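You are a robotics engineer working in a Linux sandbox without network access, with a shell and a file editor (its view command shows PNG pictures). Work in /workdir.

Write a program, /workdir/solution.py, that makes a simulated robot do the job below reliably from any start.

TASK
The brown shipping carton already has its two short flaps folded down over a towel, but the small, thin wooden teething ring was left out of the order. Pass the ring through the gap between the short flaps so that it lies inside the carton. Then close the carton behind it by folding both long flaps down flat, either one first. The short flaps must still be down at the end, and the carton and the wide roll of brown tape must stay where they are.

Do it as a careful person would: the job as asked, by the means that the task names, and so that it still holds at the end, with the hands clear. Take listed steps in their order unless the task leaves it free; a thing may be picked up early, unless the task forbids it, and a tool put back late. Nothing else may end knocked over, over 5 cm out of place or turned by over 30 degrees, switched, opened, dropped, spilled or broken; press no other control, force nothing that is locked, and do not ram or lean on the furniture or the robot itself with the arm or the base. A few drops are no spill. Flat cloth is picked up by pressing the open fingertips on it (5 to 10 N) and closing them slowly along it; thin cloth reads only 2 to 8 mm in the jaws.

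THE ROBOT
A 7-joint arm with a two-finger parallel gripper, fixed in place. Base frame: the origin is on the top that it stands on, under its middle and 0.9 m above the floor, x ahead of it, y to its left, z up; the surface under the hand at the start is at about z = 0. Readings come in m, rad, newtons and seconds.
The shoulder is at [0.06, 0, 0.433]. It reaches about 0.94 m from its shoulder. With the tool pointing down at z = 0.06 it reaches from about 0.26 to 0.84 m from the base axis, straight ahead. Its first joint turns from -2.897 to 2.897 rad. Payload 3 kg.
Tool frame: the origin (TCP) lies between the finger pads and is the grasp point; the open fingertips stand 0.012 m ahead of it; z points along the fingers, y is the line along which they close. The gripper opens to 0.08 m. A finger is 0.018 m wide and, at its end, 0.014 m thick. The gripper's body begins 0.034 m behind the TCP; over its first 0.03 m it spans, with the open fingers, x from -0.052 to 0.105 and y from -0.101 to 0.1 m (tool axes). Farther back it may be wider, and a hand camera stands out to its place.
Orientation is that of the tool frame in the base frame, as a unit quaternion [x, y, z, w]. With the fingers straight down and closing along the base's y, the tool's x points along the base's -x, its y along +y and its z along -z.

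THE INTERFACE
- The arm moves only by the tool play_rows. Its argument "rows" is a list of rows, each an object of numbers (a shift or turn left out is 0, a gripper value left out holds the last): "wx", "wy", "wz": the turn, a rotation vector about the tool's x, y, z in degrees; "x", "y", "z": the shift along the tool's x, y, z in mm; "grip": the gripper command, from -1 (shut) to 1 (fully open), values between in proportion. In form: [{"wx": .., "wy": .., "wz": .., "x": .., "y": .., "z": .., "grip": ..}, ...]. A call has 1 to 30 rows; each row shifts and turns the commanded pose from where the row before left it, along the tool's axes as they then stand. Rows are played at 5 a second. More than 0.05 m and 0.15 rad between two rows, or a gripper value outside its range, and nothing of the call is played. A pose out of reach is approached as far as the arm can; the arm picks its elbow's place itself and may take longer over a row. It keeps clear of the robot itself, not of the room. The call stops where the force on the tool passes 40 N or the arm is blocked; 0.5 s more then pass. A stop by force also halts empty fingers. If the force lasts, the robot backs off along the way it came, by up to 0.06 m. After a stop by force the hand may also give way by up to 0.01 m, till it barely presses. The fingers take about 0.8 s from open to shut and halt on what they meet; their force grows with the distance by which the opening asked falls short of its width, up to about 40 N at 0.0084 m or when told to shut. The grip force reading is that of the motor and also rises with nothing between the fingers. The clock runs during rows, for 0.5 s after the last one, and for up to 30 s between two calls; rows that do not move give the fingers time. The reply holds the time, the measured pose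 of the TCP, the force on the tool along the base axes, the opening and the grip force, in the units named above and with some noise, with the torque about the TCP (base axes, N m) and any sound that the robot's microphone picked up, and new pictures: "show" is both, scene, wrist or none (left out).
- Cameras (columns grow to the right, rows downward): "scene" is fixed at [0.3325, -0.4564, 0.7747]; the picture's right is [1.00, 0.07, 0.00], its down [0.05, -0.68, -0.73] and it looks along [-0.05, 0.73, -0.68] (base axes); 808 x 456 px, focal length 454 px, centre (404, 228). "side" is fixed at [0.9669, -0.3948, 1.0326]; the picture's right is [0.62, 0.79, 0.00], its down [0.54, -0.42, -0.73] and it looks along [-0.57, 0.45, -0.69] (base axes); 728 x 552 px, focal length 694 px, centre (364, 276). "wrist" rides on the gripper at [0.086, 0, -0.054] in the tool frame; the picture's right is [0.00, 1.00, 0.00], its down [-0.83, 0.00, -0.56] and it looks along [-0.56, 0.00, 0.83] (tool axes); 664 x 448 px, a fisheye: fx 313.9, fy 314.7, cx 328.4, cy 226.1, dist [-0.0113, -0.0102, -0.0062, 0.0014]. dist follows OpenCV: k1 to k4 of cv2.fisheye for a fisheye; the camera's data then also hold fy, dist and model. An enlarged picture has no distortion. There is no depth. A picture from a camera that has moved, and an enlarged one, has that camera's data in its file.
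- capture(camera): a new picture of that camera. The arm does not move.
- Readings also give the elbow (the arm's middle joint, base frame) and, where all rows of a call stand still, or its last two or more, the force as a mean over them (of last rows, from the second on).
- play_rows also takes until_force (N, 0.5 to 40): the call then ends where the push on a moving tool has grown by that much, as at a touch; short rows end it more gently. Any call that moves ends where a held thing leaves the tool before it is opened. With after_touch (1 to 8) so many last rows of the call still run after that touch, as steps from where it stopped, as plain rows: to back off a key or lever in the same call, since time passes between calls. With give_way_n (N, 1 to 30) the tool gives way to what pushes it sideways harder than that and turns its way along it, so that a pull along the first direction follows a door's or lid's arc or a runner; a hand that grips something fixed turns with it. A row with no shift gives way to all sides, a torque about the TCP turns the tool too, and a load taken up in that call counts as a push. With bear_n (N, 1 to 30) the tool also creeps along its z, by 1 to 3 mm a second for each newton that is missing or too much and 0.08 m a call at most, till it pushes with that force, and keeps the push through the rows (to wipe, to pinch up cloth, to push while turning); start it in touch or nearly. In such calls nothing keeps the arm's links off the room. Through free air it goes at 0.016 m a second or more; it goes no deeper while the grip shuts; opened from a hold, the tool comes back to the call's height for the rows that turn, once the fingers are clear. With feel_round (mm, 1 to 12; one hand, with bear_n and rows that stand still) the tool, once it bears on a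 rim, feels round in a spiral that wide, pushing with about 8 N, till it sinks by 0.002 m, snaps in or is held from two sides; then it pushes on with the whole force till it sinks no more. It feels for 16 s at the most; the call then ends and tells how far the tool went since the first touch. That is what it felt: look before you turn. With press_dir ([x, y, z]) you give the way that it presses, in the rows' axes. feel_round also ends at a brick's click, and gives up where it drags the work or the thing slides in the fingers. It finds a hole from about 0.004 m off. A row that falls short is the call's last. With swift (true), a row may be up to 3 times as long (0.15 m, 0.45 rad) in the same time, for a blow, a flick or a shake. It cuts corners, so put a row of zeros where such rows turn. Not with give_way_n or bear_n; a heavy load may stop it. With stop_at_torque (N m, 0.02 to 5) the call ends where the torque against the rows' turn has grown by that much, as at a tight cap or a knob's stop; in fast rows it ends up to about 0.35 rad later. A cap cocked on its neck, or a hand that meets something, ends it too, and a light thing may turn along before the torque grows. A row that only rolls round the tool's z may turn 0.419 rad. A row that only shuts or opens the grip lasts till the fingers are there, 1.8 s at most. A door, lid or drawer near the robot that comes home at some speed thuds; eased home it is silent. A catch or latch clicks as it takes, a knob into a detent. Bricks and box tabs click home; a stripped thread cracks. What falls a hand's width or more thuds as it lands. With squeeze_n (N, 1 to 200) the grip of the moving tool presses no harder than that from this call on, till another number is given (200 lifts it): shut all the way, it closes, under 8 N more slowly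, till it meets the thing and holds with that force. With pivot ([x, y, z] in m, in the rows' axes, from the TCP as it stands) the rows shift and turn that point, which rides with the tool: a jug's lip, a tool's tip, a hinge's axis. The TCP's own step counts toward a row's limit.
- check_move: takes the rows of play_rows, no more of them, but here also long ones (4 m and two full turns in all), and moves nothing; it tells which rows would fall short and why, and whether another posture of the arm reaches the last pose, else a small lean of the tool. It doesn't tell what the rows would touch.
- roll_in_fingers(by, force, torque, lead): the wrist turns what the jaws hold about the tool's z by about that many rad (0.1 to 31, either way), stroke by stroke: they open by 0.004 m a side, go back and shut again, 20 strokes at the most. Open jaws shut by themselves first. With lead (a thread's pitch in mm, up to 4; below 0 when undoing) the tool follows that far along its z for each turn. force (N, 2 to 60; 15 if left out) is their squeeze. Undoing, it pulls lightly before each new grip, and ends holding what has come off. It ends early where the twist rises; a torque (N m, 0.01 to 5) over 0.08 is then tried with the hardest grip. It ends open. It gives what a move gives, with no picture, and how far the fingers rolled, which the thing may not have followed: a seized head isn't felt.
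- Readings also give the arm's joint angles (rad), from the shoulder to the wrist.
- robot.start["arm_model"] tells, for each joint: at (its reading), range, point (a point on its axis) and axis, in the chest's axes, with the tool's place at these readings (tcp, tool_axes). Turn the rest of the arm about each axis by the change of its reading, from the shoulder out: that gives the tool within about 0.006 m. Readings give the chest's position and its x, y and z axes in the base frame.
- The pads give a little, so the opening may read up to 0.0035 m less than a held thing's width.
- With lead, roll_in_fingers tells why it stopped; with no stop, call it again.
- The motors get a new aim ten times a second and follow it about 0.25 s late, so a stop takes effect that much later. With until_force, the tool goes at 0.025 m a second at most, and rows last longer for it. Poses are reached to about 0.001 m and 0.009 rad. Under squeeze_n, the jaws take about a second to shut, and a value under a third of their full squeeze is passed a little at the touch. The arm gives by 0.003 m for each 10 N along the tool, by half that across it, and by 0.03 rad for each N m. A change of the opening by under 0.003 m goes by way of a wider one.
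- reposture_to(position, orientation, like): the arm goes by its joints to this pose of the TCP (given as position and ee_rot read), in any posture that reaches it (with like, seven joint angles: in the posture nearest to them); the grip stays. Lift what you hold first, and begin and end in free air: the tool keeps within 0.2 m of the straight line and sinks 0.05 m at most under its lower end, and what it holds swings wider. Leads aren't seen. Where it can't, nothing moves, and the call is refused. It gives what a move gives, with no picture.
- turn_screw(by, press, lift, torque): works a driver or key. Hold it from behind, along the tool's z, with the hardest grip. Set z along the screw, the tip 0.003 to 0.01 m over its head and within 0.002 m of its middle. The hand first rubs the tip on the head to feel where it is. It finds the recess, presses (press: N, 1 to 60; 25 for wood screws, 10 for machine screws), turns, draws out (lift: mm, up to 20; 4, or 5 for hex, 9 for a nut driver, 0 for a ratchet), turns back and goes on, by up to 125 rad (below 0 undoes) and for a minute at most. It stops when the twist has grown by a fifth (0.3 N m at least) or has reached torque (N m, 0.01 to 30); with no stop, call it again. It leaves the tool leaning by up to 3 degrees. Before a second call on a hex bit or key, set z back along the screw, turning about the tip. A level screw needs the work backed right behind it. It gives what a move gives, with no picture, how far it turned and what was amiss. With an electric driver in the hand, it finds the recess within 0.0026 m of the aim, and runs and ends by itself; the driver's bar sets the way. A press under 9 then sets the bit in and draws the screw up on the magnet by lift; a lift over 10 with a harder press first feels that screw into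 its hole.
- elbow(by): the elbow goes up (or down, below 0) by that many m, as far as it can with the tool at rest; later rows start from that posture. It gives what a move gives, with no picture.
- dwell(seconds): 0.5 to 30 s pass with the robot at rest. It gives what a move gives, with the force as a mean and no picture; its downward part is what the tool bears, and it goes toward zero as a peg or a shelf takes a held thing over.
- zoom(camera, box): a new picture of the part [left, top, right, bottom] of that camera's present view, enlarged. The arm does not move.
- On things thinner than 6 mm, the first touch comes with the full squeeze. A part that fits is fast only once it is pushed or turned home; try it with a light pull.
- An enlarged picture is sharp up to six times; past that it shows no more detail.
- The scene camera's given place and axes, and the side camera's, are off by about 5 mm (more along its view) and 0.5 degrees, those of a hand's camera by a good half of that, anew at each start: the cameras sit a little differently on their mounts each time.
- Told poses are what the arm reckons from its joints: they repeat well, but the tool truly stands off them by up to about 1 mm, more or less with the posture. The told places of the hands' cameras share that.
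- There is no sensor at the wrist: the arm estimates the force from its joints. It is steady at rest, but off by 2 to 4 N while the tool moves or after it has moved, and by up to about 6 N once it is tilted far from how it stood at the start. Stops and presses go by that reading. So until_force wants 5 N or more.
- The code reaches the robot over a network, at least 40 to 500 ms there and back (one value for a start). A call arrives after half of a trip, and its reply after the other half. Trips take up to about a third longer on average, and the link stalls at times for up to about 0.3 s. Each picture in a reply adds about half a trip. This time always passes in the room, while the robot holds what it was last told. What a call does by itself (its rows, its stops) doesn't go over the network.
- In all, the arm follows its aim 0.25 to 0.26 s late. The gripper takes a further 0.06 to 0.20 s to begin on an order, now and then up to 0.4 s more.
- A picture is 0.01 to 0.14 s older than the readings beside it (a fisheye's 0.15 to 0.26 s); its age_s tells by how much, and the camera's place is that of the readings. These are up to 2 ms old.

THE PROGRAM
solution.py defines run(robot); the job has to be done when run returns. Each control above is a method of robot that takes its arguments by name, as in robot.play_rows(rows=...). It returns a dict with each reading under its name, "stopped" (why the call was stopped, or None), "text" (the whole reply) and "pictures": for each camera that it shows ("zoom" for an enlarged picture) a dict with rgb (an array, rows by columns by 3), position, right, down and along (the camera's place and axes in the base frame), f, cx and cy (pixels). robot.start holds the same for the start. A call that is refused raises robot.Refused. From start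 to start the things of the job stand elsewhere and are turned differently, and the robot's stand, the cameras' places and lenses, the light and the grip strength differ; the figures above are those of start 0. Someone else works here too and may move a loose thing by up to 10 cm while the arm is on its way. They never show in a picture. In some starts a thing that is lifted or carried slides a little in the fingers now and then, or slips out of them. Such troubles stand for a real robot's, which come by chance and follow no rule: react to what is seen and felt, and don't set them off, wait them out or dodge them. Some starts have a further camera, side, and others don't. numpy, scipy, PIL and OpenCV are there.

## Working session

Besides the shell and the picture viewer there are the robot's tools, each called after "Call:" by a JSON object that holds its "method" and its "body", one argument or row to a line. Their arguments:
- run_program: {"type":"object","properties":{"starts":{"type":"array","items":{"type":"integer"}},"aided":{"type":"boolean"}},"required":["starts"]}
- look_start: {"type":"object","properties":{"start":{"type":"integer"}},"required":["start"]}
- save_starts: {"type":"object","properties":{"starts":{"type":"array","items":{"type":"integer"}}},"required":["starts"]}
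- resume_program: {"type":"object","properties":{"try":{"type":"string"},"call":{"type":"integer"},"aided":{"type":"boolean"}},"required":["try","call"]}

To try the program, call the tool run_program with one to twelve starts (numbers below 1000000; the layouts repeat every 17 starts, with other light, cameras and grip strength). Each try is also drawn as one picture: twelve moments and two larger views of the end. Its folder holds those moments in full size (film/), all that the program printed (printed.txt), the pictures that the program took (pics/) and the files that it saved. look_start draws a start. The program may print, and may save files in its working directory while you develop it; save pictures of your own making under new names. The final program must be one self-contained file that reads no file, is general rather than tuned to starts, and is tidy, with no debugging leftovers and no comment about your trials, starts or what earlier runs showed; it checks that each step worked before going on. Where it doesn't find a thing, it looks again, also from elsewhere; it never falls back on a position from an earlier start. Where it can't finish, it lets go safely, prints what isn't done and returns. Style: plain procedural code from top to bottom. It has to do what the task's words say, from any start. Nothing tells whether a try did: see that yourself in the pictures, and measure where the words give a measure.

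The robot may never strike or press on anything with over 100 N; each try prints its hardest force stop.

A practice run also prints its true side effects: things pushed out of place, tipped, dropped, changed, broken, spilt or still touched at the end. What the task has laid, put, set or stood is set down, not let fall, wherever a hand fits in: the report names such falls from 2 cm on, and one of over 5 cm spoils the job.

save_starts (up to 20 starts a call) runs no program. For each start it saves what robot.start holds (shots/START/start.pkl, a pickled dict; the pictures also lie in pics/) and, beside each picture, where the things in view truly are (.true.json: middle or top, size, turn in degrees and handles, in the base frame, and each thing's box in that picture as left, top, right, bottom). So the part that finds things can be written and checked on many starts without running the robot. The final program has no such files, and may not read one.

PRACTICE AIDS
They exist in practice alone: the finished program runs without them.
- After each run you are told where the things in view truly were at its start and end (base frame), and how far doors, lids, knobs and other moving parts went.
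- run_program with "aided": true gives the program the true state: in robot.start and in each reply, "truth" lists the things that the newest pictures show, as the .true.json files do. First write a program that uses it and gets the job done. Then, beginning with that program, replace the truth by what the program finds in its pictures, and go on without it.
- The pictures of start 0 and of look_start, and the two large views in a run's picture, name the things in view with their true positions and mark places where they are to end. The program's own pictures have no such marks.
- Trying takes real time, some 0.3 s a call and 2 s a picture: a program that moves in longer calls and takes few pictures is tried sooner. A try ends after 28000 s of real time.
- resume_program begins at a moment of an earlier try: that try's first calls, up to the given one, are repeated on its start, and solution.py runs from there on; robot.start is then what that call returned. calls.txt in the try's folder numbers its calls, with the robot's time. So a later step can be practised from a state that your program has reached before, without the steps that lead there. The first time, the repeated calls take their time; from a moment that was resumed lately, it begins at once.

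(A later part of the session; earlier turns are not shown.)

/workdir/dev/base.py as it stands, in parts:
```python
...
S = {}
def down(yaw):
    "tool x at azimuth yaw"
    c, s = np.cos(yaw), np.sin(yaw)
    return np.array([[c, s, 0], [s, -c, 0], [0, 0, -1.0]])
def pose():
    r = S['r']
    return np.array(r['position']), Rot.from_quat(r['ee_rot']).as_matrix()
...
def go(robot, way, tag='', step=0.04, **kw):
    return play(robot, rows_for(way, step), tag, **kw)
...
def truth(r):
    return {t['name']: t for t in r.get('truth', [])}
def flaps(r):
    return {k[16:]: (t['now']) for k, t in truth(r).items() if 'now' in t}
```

View /tmp/a.png

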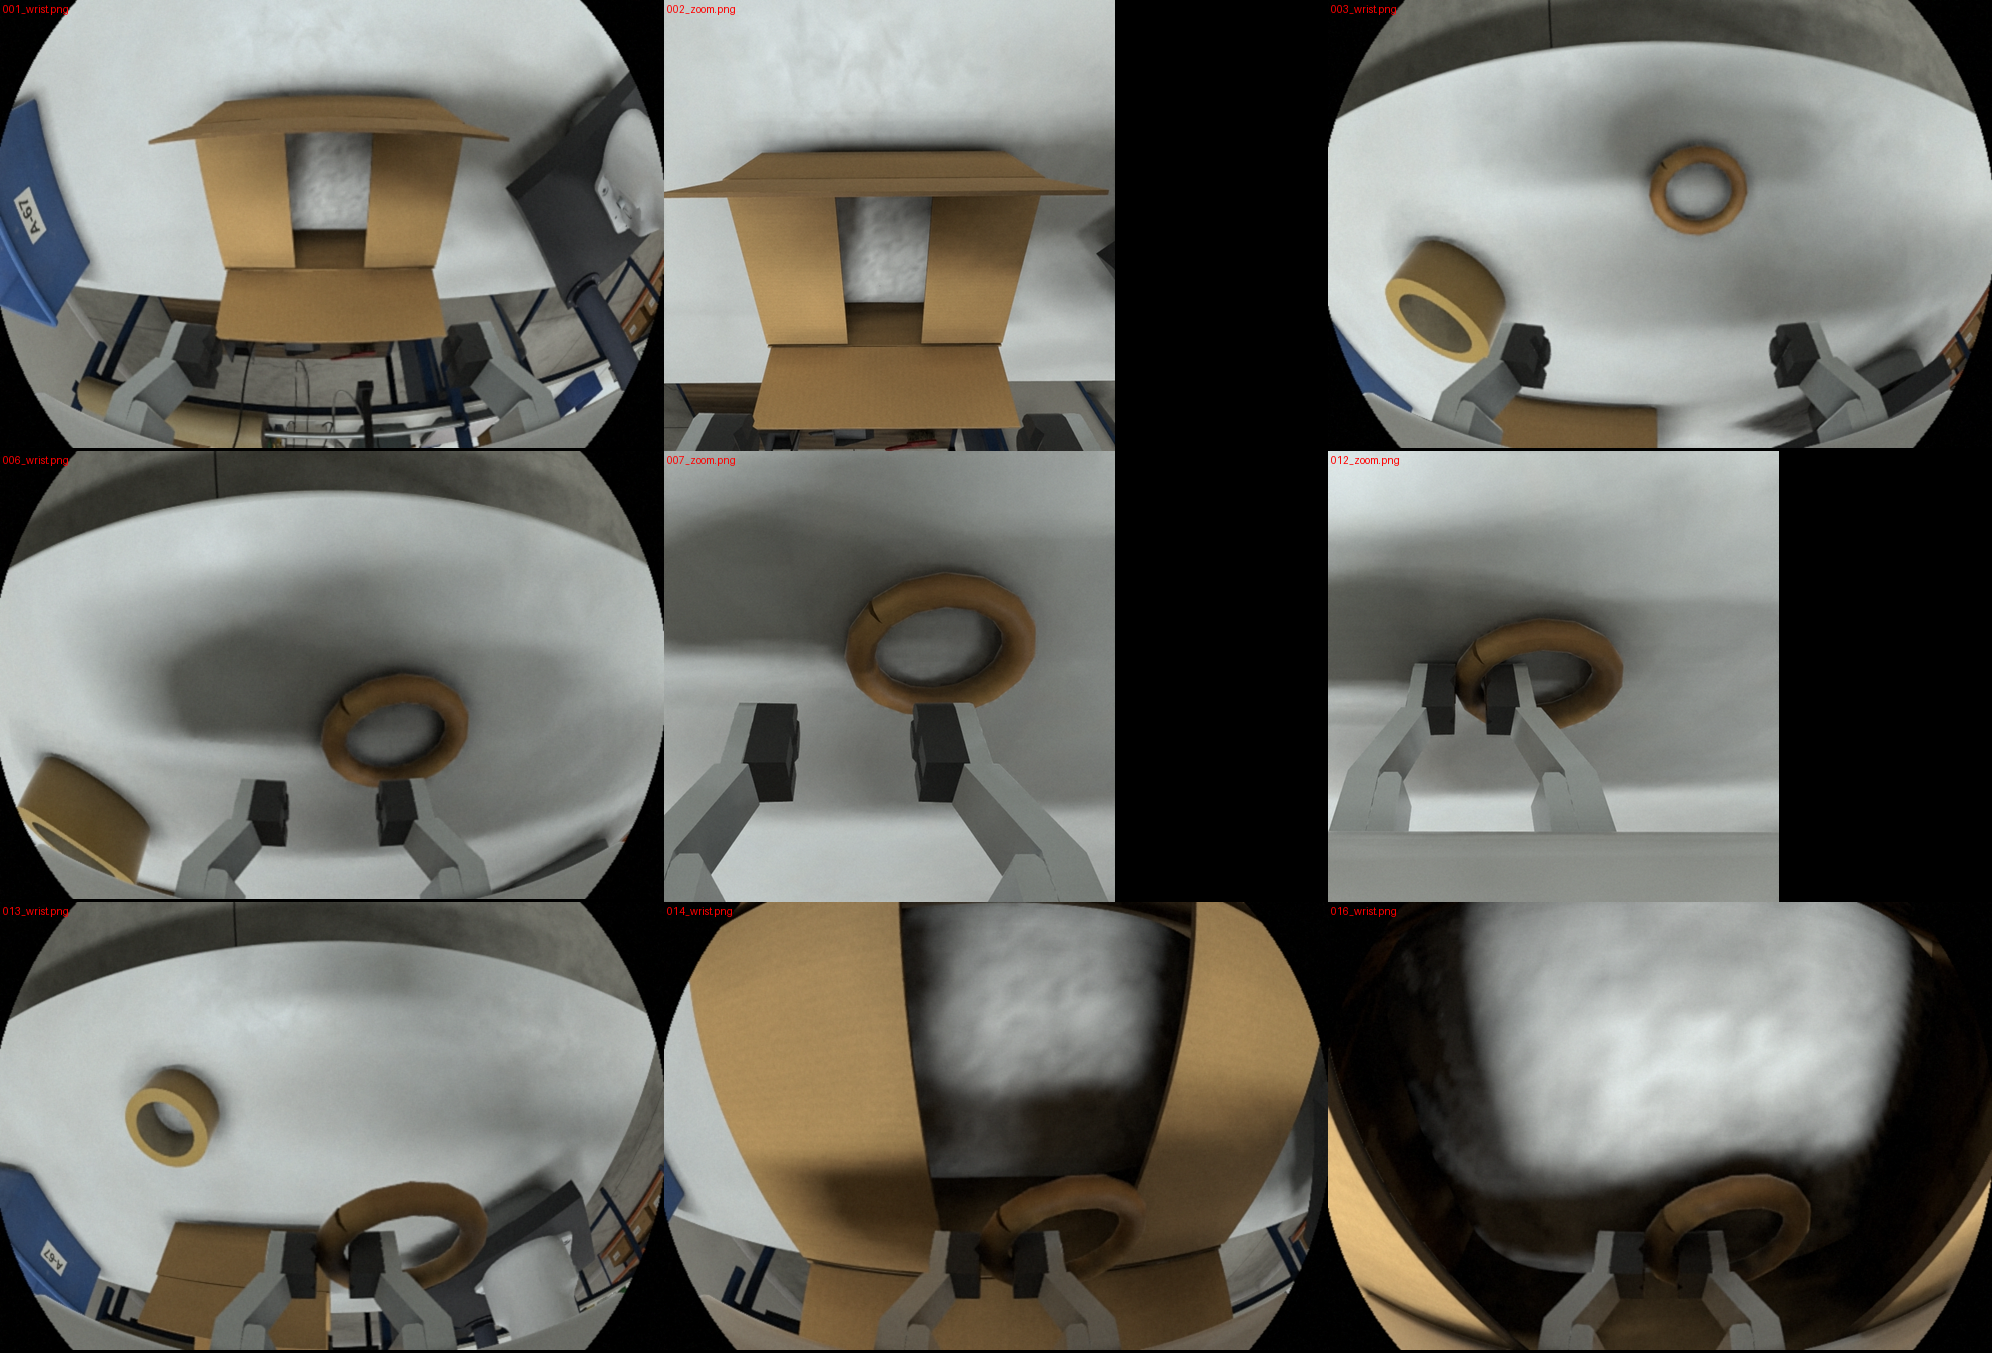

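```bash
cd /workdir; cat dev/base.py > solution.py; cat >> solution.py <<'EOF'
def run(robot):
    S['r'] = robot.start
    c = np.array([0.314, 0.385, 0])
    u = np.array([1, 1, 0]) / 2**.5; v = np.array([1, -1, 0]) / 2**.5; Z = np.array([0, 0, 1.])
    R = down(np.radians(-45))
    def tcp(s, deg, r=0.07):
        a = np.radians(deg)
        return c + v*s*(0.0935 - r*np.cos(a) + 0.002*np.sin(a) + 0.009) + Z*(0.115 + r*np.sin(a) + 0.002*np.cos(a) + 0.012)
    def rep(tag):
        T = truth(S['r'])
        print('   ', tag, flaps(S['r']), T.get('shipping carton', {}).get('centre'))
    for s in (1, -1):
        a = tcp(s, 122)
        go(robot, [(a*[1,1,0] + 0.26*Z, R), (a, R)], 'outside', show='scene'); rep('')
        for a0, a1 in ((120, 90), (90, 60), (60, 30), (30, 10), (10, 3)):
            go(robot, [(tcp(s, d), R) for d in np.linspace(a0, a1, 7)[1:]], f'to {a1}', show='scene'); rep('')
        go(robot, [(tcp(s, 3) - 0.012*Z, R)], 'press', step=0.001, until_force=8, show='scene'); rep('pressed')
        p, _ = pose()
        go(robot, [(p + 0.06*Z, R)], 'up', step=0.01, show='both'); rep('released')
        robot.dwell(seconds=10)
        S['r'] = robot.play_rows(rows=[{}], show='scene'); rep('10 s')
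        go(robot, [(p*[1,1,0] + 0.26*Z, R)], 'up', show='both'); rep('released')
EOF
```

```text
(no output)
```

Call:
{"method": "resume_program", "body": {
  "try": "002_start0",
  "call": 18,
  "aided": true
}}

```text
start 0: the program ran to its end; ended at 90 s after 22 calls; force stops 1, the hardest at 40 N; side effects: none; picture: runs/003_start0/film.png
truly, at the start (base frame, m): wooden teething ring middle [0.489, -0.025, 0.005], turned 3.0 degrees; shipping carton middle [0.311, 0.382, 0.057], turned -135.0 degrees; shipping carton front long flap middle [0.237, 0.456, 0.159], turned to 104.0 degrees (shut 0.0, open 165.0); shipping carton back long flap middle [0.383, 0.31, 0.16], turned to 100.0 degrees (shut 0.0, open 165.0); shipping carton second short flap middle [0.249, 0.319, 0.112], turned to -0.0 degrees (shut 0.0, open 165.0)
truly, at the end (base frame, m): wooden teething ring middle [0.283, 0.391, 0.065], turned 7.0 degrees; shipping carton middle [0.314, 0.385, 0.057], turned -135.0 degrees; shipping carton front long flap middle [0.28, 0.419, 0.115], turned to -0.0 degrees (shut 0.0, open 165.0); shipping carton back long flap middle [0.348, 0.35, 0.115], turned to -0.0 degrees (shut 0.0, open 165.0); shipping carton second short flap middle [0.251, 0.322, 0.112], turned to -0.0 degrees (shut 0.0, open 165.0); shipping carton first short flap middle [0.376, 0.447, 0.112], turned to -0.0 degrees (shut 0.0, open 165.0); folded hand towel middle [0.313, 0.384, 0.033], turned -135.0 degrees; parcel tape roll middle [0.573, 0.191, 0.024], turned -135.0 degrees
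truly, parts that move: shipping carton front long flap turns from 0 (shut) to 165 (open) degrees: 104 at the start, -0 to 104.1 on the way, -0 at the end; shipping carton back long flap turns from 0 (shut) to 165 (open) degrees: 100 at the start, -0 to 100.1 on the way, -0 at the end; shipping carton second short flap turns from 0 (shut) to 165 (open) degrees: -0 at the start, -0 to -0 on the way, -0 at the end; shipping carton first short flap turns from 0 (shut) to 165 (open) degrees: -0 at the start, -0 to -0 on the way, -0 at the end; paper stop slides from -500 (shut) to 500 (open) mm: 0 at the start, 0 to 0 on the way, 0 at the end
445, -1.185]
     {'front long flap': 89.2, 'back long flap': -0.0, 'second short flap': -0.0, 'first short flap': -0.0} [0.314, 0.385, 0.057]
to 60 t 67.6 p [0.2649, 0.4342, 0.1882] q [0.923, -0.385, 0.0, 0.0] F [0.6, -0.1, 1.1] open 0.0 30.9 stop None j [1.194, 0.272, -0.059, 2.463, 0.038, 0.407, -1.248]
     {'front long flap': 59.9, 'back long flap': -0.0, 'second short flap': -0.0, 'first short flap': -0.0} [0.314, 0.385, 0.057]
to 30 t 69.5 p [0.2844, 0.415, 0.1644] q [0.923, -0.385, 0.0, 0.0] F [-0.5, -1.6, 0.9] open 0.0 31.1 stop None j [1.14, 0.325, -0.056, 2.48, 0.052, 0.337, -1.312]
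     {'front long flap': 29.7, 'back long flap': -0.0, 'second short flap': -0.0, 'first short flap': -0.0} [0.314, 0.385, 0.057]
to 10 t 71.4 p [0.2898, 0.4089, 0.1411] q [0.925, -0.381, 0.0, 0.0] F [-0.3, -0.7, 1.8] open 0.0 30.9 stop None j [1.112, 0.387, -0.044, 2.475, 0.056, 0.279, -1.342]
     {'front long flap': 9.4, 'back long flap': -0.0, 'second short flap': -0.0, 'first short flap': -0.0} [0.314, 0.385, 0.057]
to 3 t 73.3 p [0.2902, 0.4084, 0.1323] q [0.925, -0.381, 0.0, 0.0] F [0.1, -1.0, 1.8] open 0.0 31.0 stop None j [1.107, 0.414, -0.038, 2.468, 0.058, 0.26, -1.344]
     {'front long flap': 2.1, 'back long flap': -0.0, 'second short flap': -0.0, 'first short flap': -0.0} [0.314, 0.385, 0.057]
press t 75.4 p [0.2911, 0.4077, 0.1297] q [0.925, -0.381, 0.0, 0.0] F [0.1, -2.1, 3.1] open 0.0 31.1 stop stopped in row 7: the force on the tool changed by as much as was asked; the commanded pose now lies on the row's line, as far along as the tool got j [1.103, 0.422, -0.037, 2.466, 0.056, 0.253, -1.346]
    pressed {'front long flap': -0.0, 'back long flap': -0.0, 'second short flap': -0.0, 'first short flap': -0.0} [0.314, 0.385, 0.057]
up t 77.3 p [0.2907, 0.4075, 0.1897] q [0.923, -0.385, 0.001, 0.0] F [0.2, 0.0, 1.0] open 0.0 30.9 stop None j [1.107, 0.246, -0.045, 2.503, 0.026, 0.393, -1.314]
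    released {'front long flap': -0.0, 'back long flap': -0.0, 'second short flap': -0.0, 'first short flap': -0.0} [0.314, 0.385, 0.057]
    10 s {'front long flap': -0.0, 'back long flap': -0.0, 'second short flap': -0.0, 'first short flap': -0.0} [0.314, 0.385, 0.057]
up t 90.1 p [0.2901, 0.4081, 0.2601] q [0.923, -0.385, 0.001, 0.0] F [0.2, -1.2, 0.6] open 0.0 30.7 stop None j [1.098, 0.059, -0.04, 2.505, 0.002, 0.578, -1.295]
    released {'front long flap': -0.0, 'back long flap': -0.0, 'second short flap': -0.0, 'first short flap': -0.0} [0.314, 0.385, 0.057]
```

```bash
cd /workdir; cut -c1-170 runs/003_start0/printed.txt | head -30; ls runs/003_start0/pics | grep wrist.png
```

```text
outside t 35.0 p [0.4145, 0.2857, 0.185] q [0.925, -0.38, -0.001, -0.001] F [-0.7, -0.9, 1.1] open 0.0 31.1 stop None j [0.942, 0.241, -0.237, 2.541, 0.164, 0.368, -1.803
     {'front long flap': 104.1, 'back long flap': 100.1, 'first short flap': -0.0, 'second short flap': -0.0} [0.314, 0.385, 0.057]
to 90 t 36.9 p [0.3872, 0.3123, 0.1965] q [0.924, -0.383, -0.001, -0.001] F [-0.5, -2.4, 2.0] open 0.0 30.9 stop None j [1.009, 0.199, -0.227, 2.557, 0.12, 0.391, -1.679]
     {'front long flap': 104.1, 'back long flap': 89.0, 'second short flap': -0.0, 'first short flap': -0.0} [0.314, 0.385, 0.057]
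to 60 t 38.8 p [0.3632, 0.3352, 0.1892] q [0.923, -0.384, -0.001, -0.001] F [0.6, -1.5, 1.3] open 0.0 30.8 stop None j [1.051, 0.22, -0.194, 2.555, 0.12, 0.372, -1.606]
     {'front long flap': 104.1, 'back long flap': 60.7, 'second short flap': -0.0, 'first short flap': -0.0, '': 0.0} [0.314, 0.385, 0.057]
to 30 t 40.7 p [0.3442, 0.3546, 0.1635] q [0.924, -0.382, 0.001, 0.001] F [0.0, -1.9, 1.7] open 0.0 31.2 stop None j [1.075, 0.3, -0.154, 2.532, 0.14, 0.316, -1.562]
     {'front long flap': 104.1, 'back long flap': 29.5, 'second short flap': -0.0, 'first short flap': -0.0, '': 0.0} [0.314, 0.385, 0.057]
to 10 t 42.6 p [0.3384, 0.361, 0.1403] q [0.924, -0.382, 0.0, 0.002] F [-0.6, -0.9, 2.7] open 0.0 31.2 stop None j [1.065, 0.374, -0.12, 2.512, 0.161, 0.265, -1.56]
     {'front long flap': 104.1, 'back long flap': 8.7, 'first short flap': -0.0, 'second short flap': -0.0, '': 0.0} [0.314, 0.385, 0.057]
to 3 t 44.5 p [0.3369, 0.3624, 0.1339] q [0.924, -0.382, -0.002, -0.003] F [0.2, -0.9, 2.0] open 0.0 30.7 stop None j [1.049, 0.393, -0.098, 2.51, 0.176, 0.239, -1.573]
     {'front long flap': 104.1, 'back long flap': 3.4, 'first short flap': -0.0, 'second short flap': -0.0, '': 0.0} [0.314, 0.385, 0.057]
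press t 47.0 p [0.3368, 0.3623, 0.1295] q [0.924, -0.382, 0.0, 0.001] F [0.5, -1.6, 2.0] open 0.0 30.8 stop stopped in row 9: the force on the tool changed by as much as 
    pressed {'front long flap': 104.1, 'back long flap': -0.0, 'second short flap': -0.0, 'first short flap': -0.0, '': 0.0} [0.314, 0.385, 0.057]
up t 48.9 p [0.3365, 0.3616, 0.1894] q [0.924, -0.382, 0.0, 0.001] F [0.1, -1.9, 0.3] open 0.0 31.0 stop None j [1.089, 0.223, -0.155, 2.543, 0.086, 0.38, -1.501]
    released {'front long flap': 104.1, 'back long flap': -0.0, 'second short flap': -0.0, 'first short flap': -0.0} [0.314, 0.385, 0.057]
    10 s {'front long flap': 104.1, 'back long flap': -0.0, 'second short flap': -0.0, 'first short flap': -0.0} [0.314, 0.385, 0.057]
up t 61.6 p [0.3367, 0.3619, 0.2605] q [0.922, -0.386, 0.003, -0.004] F [-0.8, 0.0, -0.3] open 0.0 31.0 stop None j [1.091, 0.026, -0.171, 2.552, 0.002, 0.555, -1.431]
    released {'front long flap': 104.1, 'back long flap': -0.0, 'second short flap': -0.0, 'first short flap': -0.0} [0.314, 0.385, 0.057]
outside t 63.8 p [0.2128, 0.4855, 0.1857] q [0.925, -0.381, -0.004, 0.002] F [0.9, -0.7, 1.8] open 0.0 31.1 stop None j [1.3, 0.337, -0.031, 2.36, 0.04, 0.45, -1.126]
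     {'front long flap': 104.1, 'back long flap': -0.0, 'second short flap': -0.0, 'first short flap': -0.0} [0.314, 0.385, 0.057]
to 90 t 65.7 p [0.2408, 0.4581, 0.1974] q [0.925, -0.381, 0.0, 0.0] F [0.4, -0.1, 0.9] open 0.0 30.8 stop None j [1.248, 0.272, -0.049, 2.424, 0.03, 0.445, -1.185]
     {'front long flap': 89.2, 'back long flap': -0.0, 'second short flap': -0.0, 'first short flap': -0.0} [0.314, 0.385, 0.057]
to 60 t 67.6 p [0.2649, 0.4342, 0.1882] q [0.923, -0.385, 0.0, 0.0] F [0.6, -0.1, 1.1] open 0.0 30.9 stop None j [1.194, 0.272, -0.059, 2.463, 0.038, 0.407, -1.248]
     {'front long flap': 59.9, 'back long flap': -0.0, 'second short flap': -0.0, 'first short flap': -0.0} [0.314, 0.385, 0.057]
to 30 t 69.5 p [0.2844, 0.415, 0.1644] q [0.923, -0.385, 0.0, 0.0] F [-0.5, -1.6, 0.9] open 0.0 31.1 stop None j [1.14, 0.325, -0.056, 2.48, 0.052, 0.337, -1.312]
     {'front long flap': 29.7, 'back long flap': -0.0, 'second short flap': -0.0, 'first short flap': -0.0} [0.314, 0.385, 0.057]
to 10 t 71.4 p [0.2898, 0.4089, 0.1411] q [0.925, -0.381, 0.0, 0.0] F [-0.3, -0.7, 1.8] open 0.0 30.9 stop None j [1.112, 0.387, -0.044, 2.475, 0.056, 0.279, -1.342]
     {'front long flap': 9.4, 'back long flap': -0.0, 'second short flap': -0.0, 'first short flap': -0.0} [0.314, 0.385, 0.057]
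to 3 t 73.3 p [0.2902, 0.4084, 0.1323] q [0.925, -0.381, 0.0, 0.0] F [0.1, -1.0, 1.8] open 0.0 31.0 stop None j [1.107, 0.414, -0.038, 2.468, 0.058, 0.26, -1.344]
032_wrist.png
036_wrist.png
044_wrist.png
048_wrist.png
```

View /workdir/runs/003_start0/film.png

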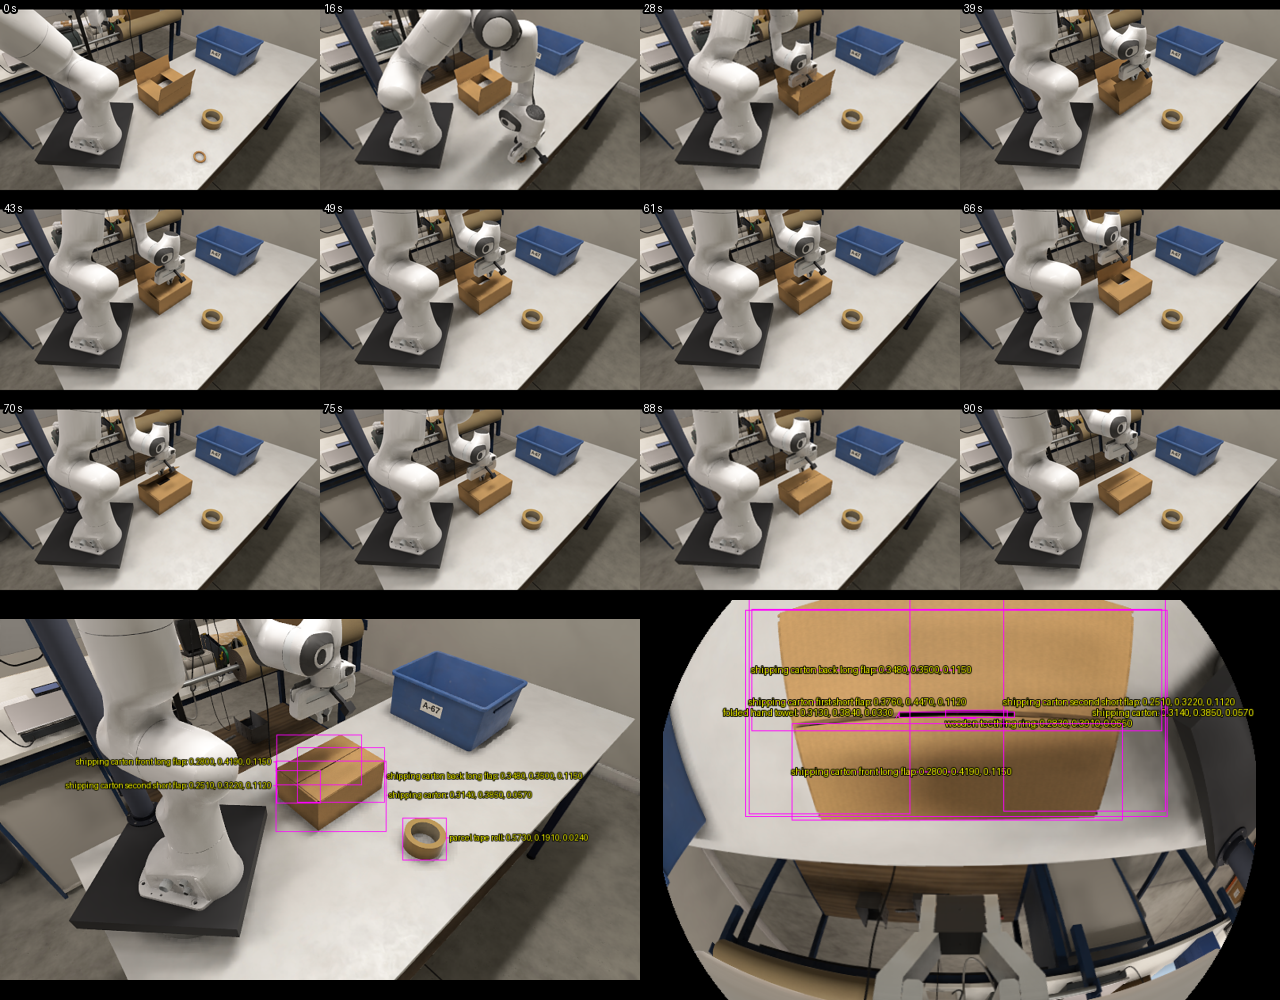

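```bash
cd /workdir; cat > dev/cam.py <<'EOF'
import numpy as np, cv2, pickle, json, glob
from PIL import Image
def project(pic, P):
    d = np.asarray(P, float) - pic['position']
    x, y, z = d @ pic['right'], d @ pic['down'], d @ pic['along']
    if pic.get('model') == 'fisheye':
        r = np.hypot(x, y) + 1e-12; t = np.arctan2(r, z); k = pic['dist']
        s = t * (1 + k[0]*t**2 + k[1]*t**4 + k[2]*t**6 + k[3]*t**8) / r
        s = np.where(t < 1.3, s, 1e4)
        return np.stack([pic['cx'] + pic['f']*x*s, pic['cy'] + pic['fy']*y*s], -1)
    z = np.maximum(z, 1e-4)
    return np.stack([pic['cx'] + pic['f']*x/z, pic['cy'] + pic['f']*y/z], -1)
def load(f):
    p = json.load(open(f.replace('.png', '.json')))
    p = {k: (np.array(v) if isinstance(v, list) else v) for k, v in p.items()}
    p['rgb'] = np.array(Image.open(f).convert('RGB')); return p
def start(s): return pickle.load(open(f'/workdir/shots/{s}/start.pkl', 'rb'))
def true(s):
    seen = {}
    for f in glob.glob(f'/workdir/shots/{s}/pics/*.true.json'):
        for t in json.load(open(f))['things']: seen[t['name']] = t
    return seen
EOF
cat > dev/ortho.py <<'EOF'
from cam import *
ims=[]
for s,cam in [(0,'side'),(2,'side'),(5,'side'),(12,'scene'),(13,'scene'),(1,'scene')]:
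    p=start(s)['pictures'][cam]
    xs=np.arange(-0.35,0.95,0.002); ys=np.arange(0.85,-0.35,-0.002)
    X,Y=np.meshgrid(xs,ys)
    uv=project(p,np.stack([X,Y,X*0+0.1],-1)).astype(np.float32)
    im=cv2.remap(p['rgb'],uv[...,0],uv[...,1],cv2.INTER_LINEAR)
    for g in np.arange(-0.3,0.95,0.1):
        i=int(round((g+0.35)/0.002)); im[::3,i]=(255,0,0) if abs(g)<1e-6 else (0,255,0)
        j=int(round((0.85-g)/0.002))
        if 0<=j<len(ys): im[j,::3]=(255,0,0) if abs(g)<1e-6 else (0,255,0)
    ims.append(im)
Image.fromarray(np.vstack([np.hstack(ims[:3]),np.hstack(ims[3:])])).save('/tmp/a.png')
EOF
cd dev; python3 ortho.py
```

```text
(no output)
```

View /tmp/a.png

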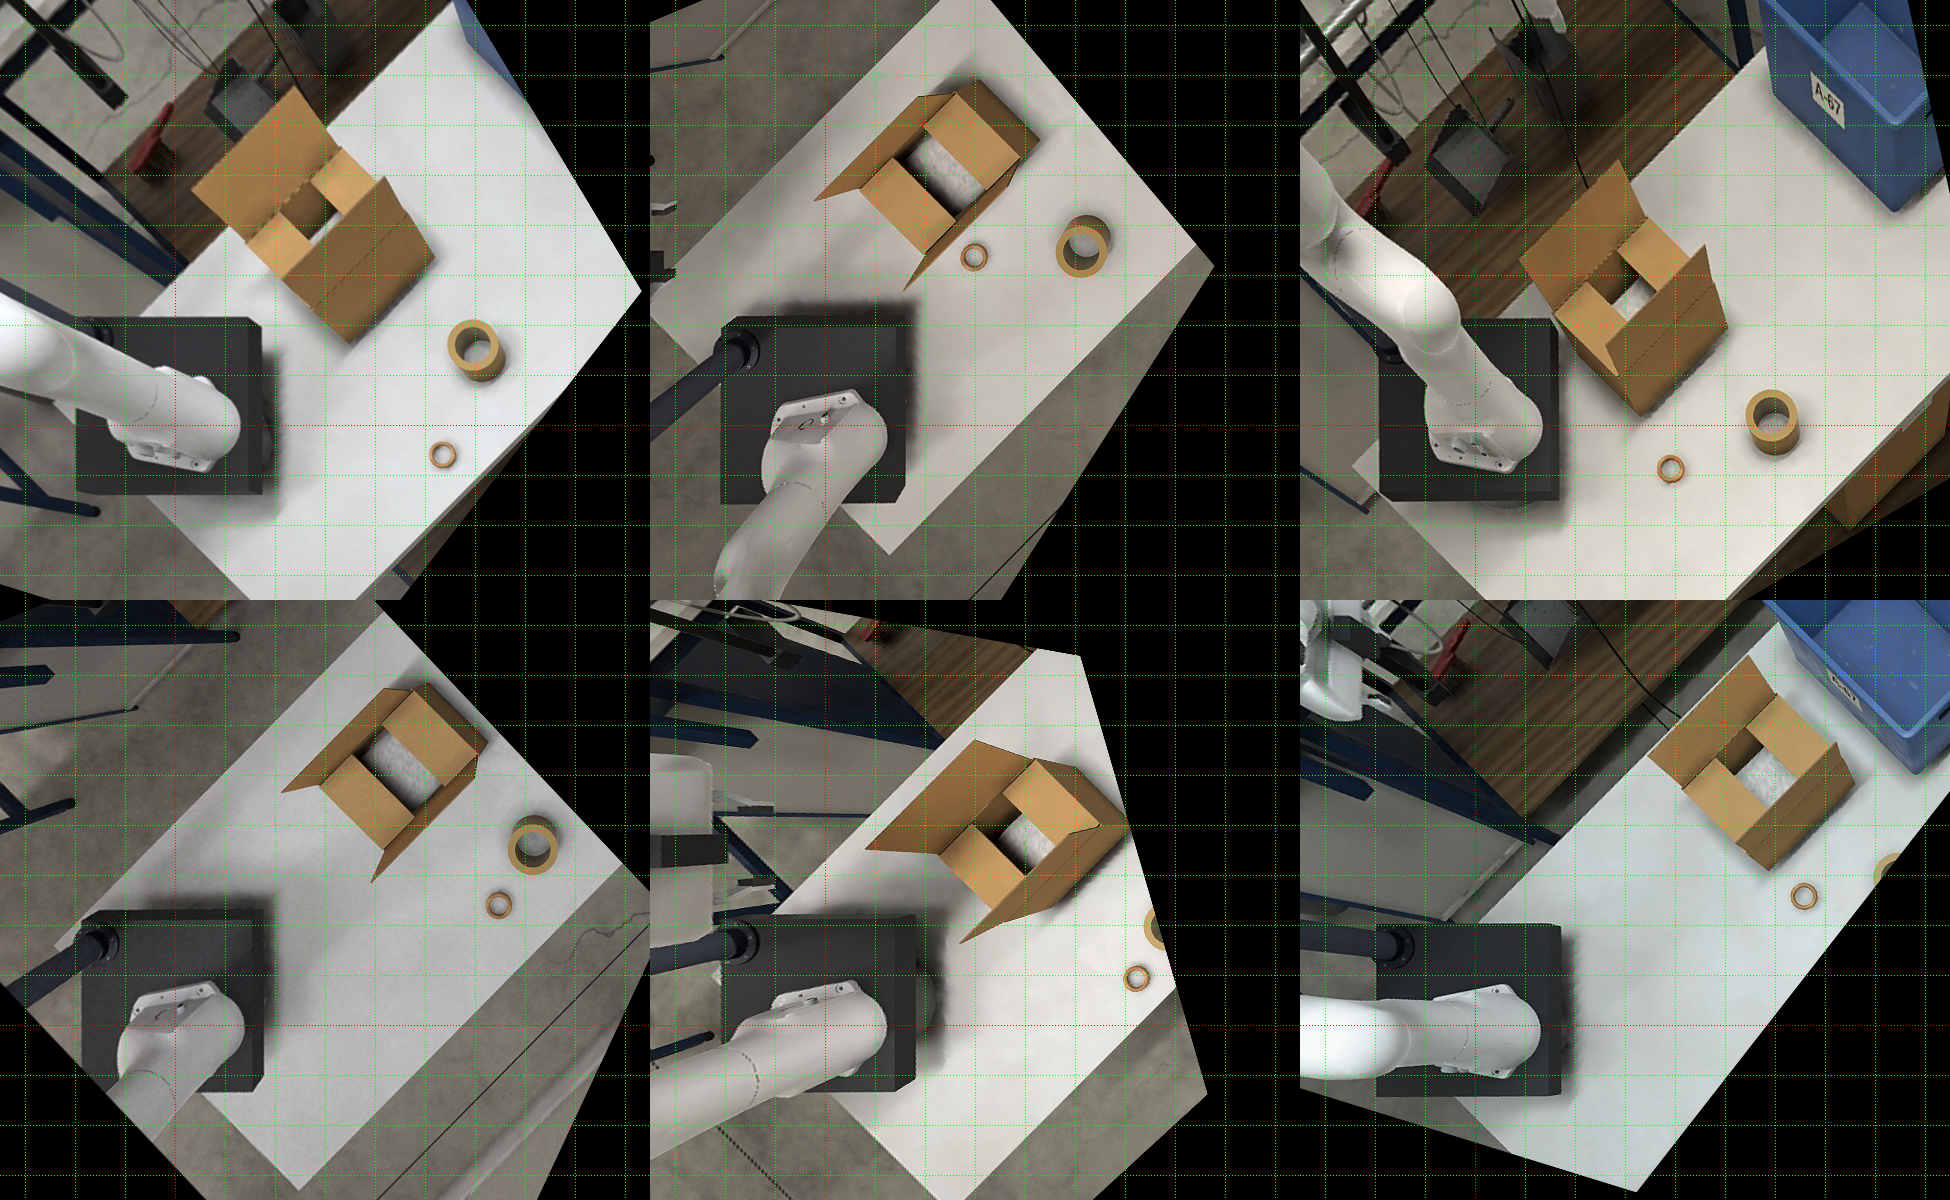

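```bash
cd /workdir; cat > dev/aided.py <<'EOF'
import numpy as np, cv2, pickle
from scipy.spatial.transform import Rotation as Rot
np.set_printoptions(precision=4, suppress=True, linewidth=160)
S = {'T': {}, 'log': []}
Z = np.array([0, 0, 1.])
def frame(yaw):
    c, s = np.cos(yaw), np.sin(yaw)
    return np.array([[c, s, 0], [s, -c, 0], [0, 0, -1.0]])
def wrap(a): return (a + np.pi) % (2*np.pi) - np.pi
def near_yaw(p, yaw):
    mid = np.arctan2(p[1], p[0] - 0.06) + np.radians(225)
    return mid + wrap(yaw - mid)
def pose():
    r = S['r']
    return np.array(r['position']), Rot.from_quat(r['ee_rot']).as_matrix()
def rows_for(way, step=0.04, turn=0.13):
    p, R = pose(); rows = []
    y0 = near_yaw(p, np.arctan2(R[1, 0], R[0, 0]))
    for q, y1 in way:
        q = np.array(q, float); y1 = near_yaw(q, y1)
        n = int(max(1, np.ceil(np.linalg.norm(q - p) / step), np.ceil(abs(y1 - y0) / turn)))
        d = (q - p) / n
        for i in range(n):
            Q = frame(y0 + (y1 - y0) * (i + 1) / n)
            s = R.T @ d * 1000; a = np.degrees(Rot.from_matrix(R.T @ Q).as_rotvec())
            rows.append(dict(x=s[0], y=s[1], z=s[2], wx=a[0], wy=a[1], wz=a[2])); R = Q
        p, y0 = q, y1
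    return [{k: float(v) for k, v in r.items()} for r in rows]
def play(robot, rows, tag='', **kw):
    for i in range(0, len(rows), 30):
        r = S['r'] = robot.play_rows(rows=rows[i:i+30], **kw)
        if r['stopped']: break
    T = {t['name']: t for t in r.get('truth', [])} if r.get('pictures') else {}
    S['T'].update(T)
    g = T.get('wooden teething ring'); c = T.get('shipping carton')
    print(tag, 't', r['time_s'], 'p', r['position'], 'F', r['force'], 'open', r['opening'], 'j', np.round(r['joint angles'], 2), 'stop', r['stopped'], '| ring', g and (g['centre'], g['tilt']), c and c['centre'])
    if r.get('pictures'): S['log'].append((tag, {k: v for k, v in r.items() if k != 'text'}))
    return r
def go(robot, way, tag='', step=0.04, **kw):
    return play(robot, rows_for(way, step), tag, **kw)
def grip(robot, w, n=1, **kw):
    return play(robot, [dict(grip=w / 0.04 - 1)] * n, 'grip', **kw)
def where(name):
    c = np.array(S['T'][name]['centre']); c[2] = 0; return c
def run(robot):
    try: job(robot)
    finally: pickle.dump(S['log'], open('log.pkl', 'wb'))
def job(robot):
    S['r'] = robot.start
    S['T'] = {t['name']: t for t in robot.start['truth']}
    c = where('shipping carton')
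    u = np.array([1, 1, 0]) / 2**.5; v = np.array([1, -1, 0]) / 2**.5
    Y = np.radians(-45); R = frame(Y)
    go(robot, [(c + 0.35*Z + 0.04*v, Y)], 'survey', show='both')
    for attempt in range(3):
        ring = where('wooden teething ring')
        go(robot, [(ring + 0.28*Z, Y)], 'above', show='both')
        grip(robot, 0.036)
        for k in range(3):
            ring = where('wooden teething ring'); g = ring - R[:, 1] * 0.025
            go(robot, [(g + 0.09*Z, Y)], 'hover', show='wrist')
            if np.linalg.norm(where('wooden teething ring') - ring) > 0.003: continue
            go(robot, [(g + 0.03*Z, Y)], 'low', show='wrist')
            if np.linalg.norm(where('wooden teething ring') - ring) < 0.003: break
        go(robot, [(g + 0.017*Z, Y)], 'lower', step=0.007)
        go(robot, [(g + 0.009*Z, Y)], 'touch', step=0.001, until_force=5)
        grip(robot, 0.0, show='wrist')
        r = go(robot, [(g + 0.08*Z, Y)], 'lift', step=0.02, show='wrist')
        if not r['stopped']:
            c = where('shipping carton'); t = c - 0.026*v - R[:, 1]*0.018
            r = go(robot, [(g + 0.25*Z, Y), (t + 0.25*Z, Y)], 'carry', show='wrist')
        if not r['stopped']:
            c = where('shipping carton'); t = c - 0.026*v - R[:, 1]*0.018
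            r = go(robot, [(t + 0.15*Z, Y)], 'over gap', step=0.025, show='wrist')
        if r['stopped'] or r['opening'] < 0.005:
            robot.dwell(seconds=2)
            go(robot, [(pose()[0]*[1,1,0] + 0.33*Z, Y)], 'lost', show='both')
            if np.linalg.norm(where('wooden teething ring') - c) < 0.1: return
            continue
        break
    go(robot, [(t + 0.106*Z, Y)], 'in gap', step=0.004, until_force=6, show='wrist')
    t = c - 0.026*v
    go(robot, [(t + 0.100*Z, Y), (t + 0.086*Z, Y)], 'down', step=0.004, until_force=6)
    go(robot, [(t + 0.076*Z, Y)], 'down', step=0.001, until_force=5, show='wrist')
    grip(robot, 0.024, show='wrist')
    go(robot, [(t + 0.15*Z, Y)], 'out', step=0.02, show='wrist')
    go(robot, [(t + 0.25*Z, Y), (c + 0.35*Z + 0.04*v, Y)], 'check', show='wrist')
    grip(robot, 0.0)
    def tcp(s, deg, r=0.07):
        a = np.radians(deg)
        return c + v*s*(0.0935 - r*np.cos(a) + 0.002*np.sin(a) + 0.009) + Z*(0.115 + r*np.sin(a) + 0.002*np.cos(a) + 0.012)
    for s in (1, -1):
        a = tcp(s, 122)
        go(robot, [(a*[1,1,0] + 0.26*Z, Y), (a, Y)], 'outside')
        stop = S['r']['position'][0] * 1000 % 1 * 40
        go(robot, [(tcp(s, d), Y) for d in np.linspace(122, stop + 4, 20)[1:]], 'arc')
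        p, _ = pose()
        go(robot, [(p*[1,1,0] + 0.25*Z, Y), (c + 0.35*Z + 0.04*v, Y)], 'partly', show='wrist')
        go(robot, [(p*[1,1,0] + 0.25*Z, Y), (p, Y)] + [(tcp(s, d), Y) for d in np.linspace(stop + 4, 3, 5)], 'arc')
        go(robot, [(tcp(s, 3) - 0.010*Z, Y)], 'press', step=0.001, until_force=6)
        p, _ = pose()
        go(robot, [(p*[1,1,0] + 0.25*Z, Y), (c + 0.35*Z + 0.04*v, Y)], 'folded', show='wrist')
EOF
cp dev/aided.py solution.py
```

```text
(no output)
```

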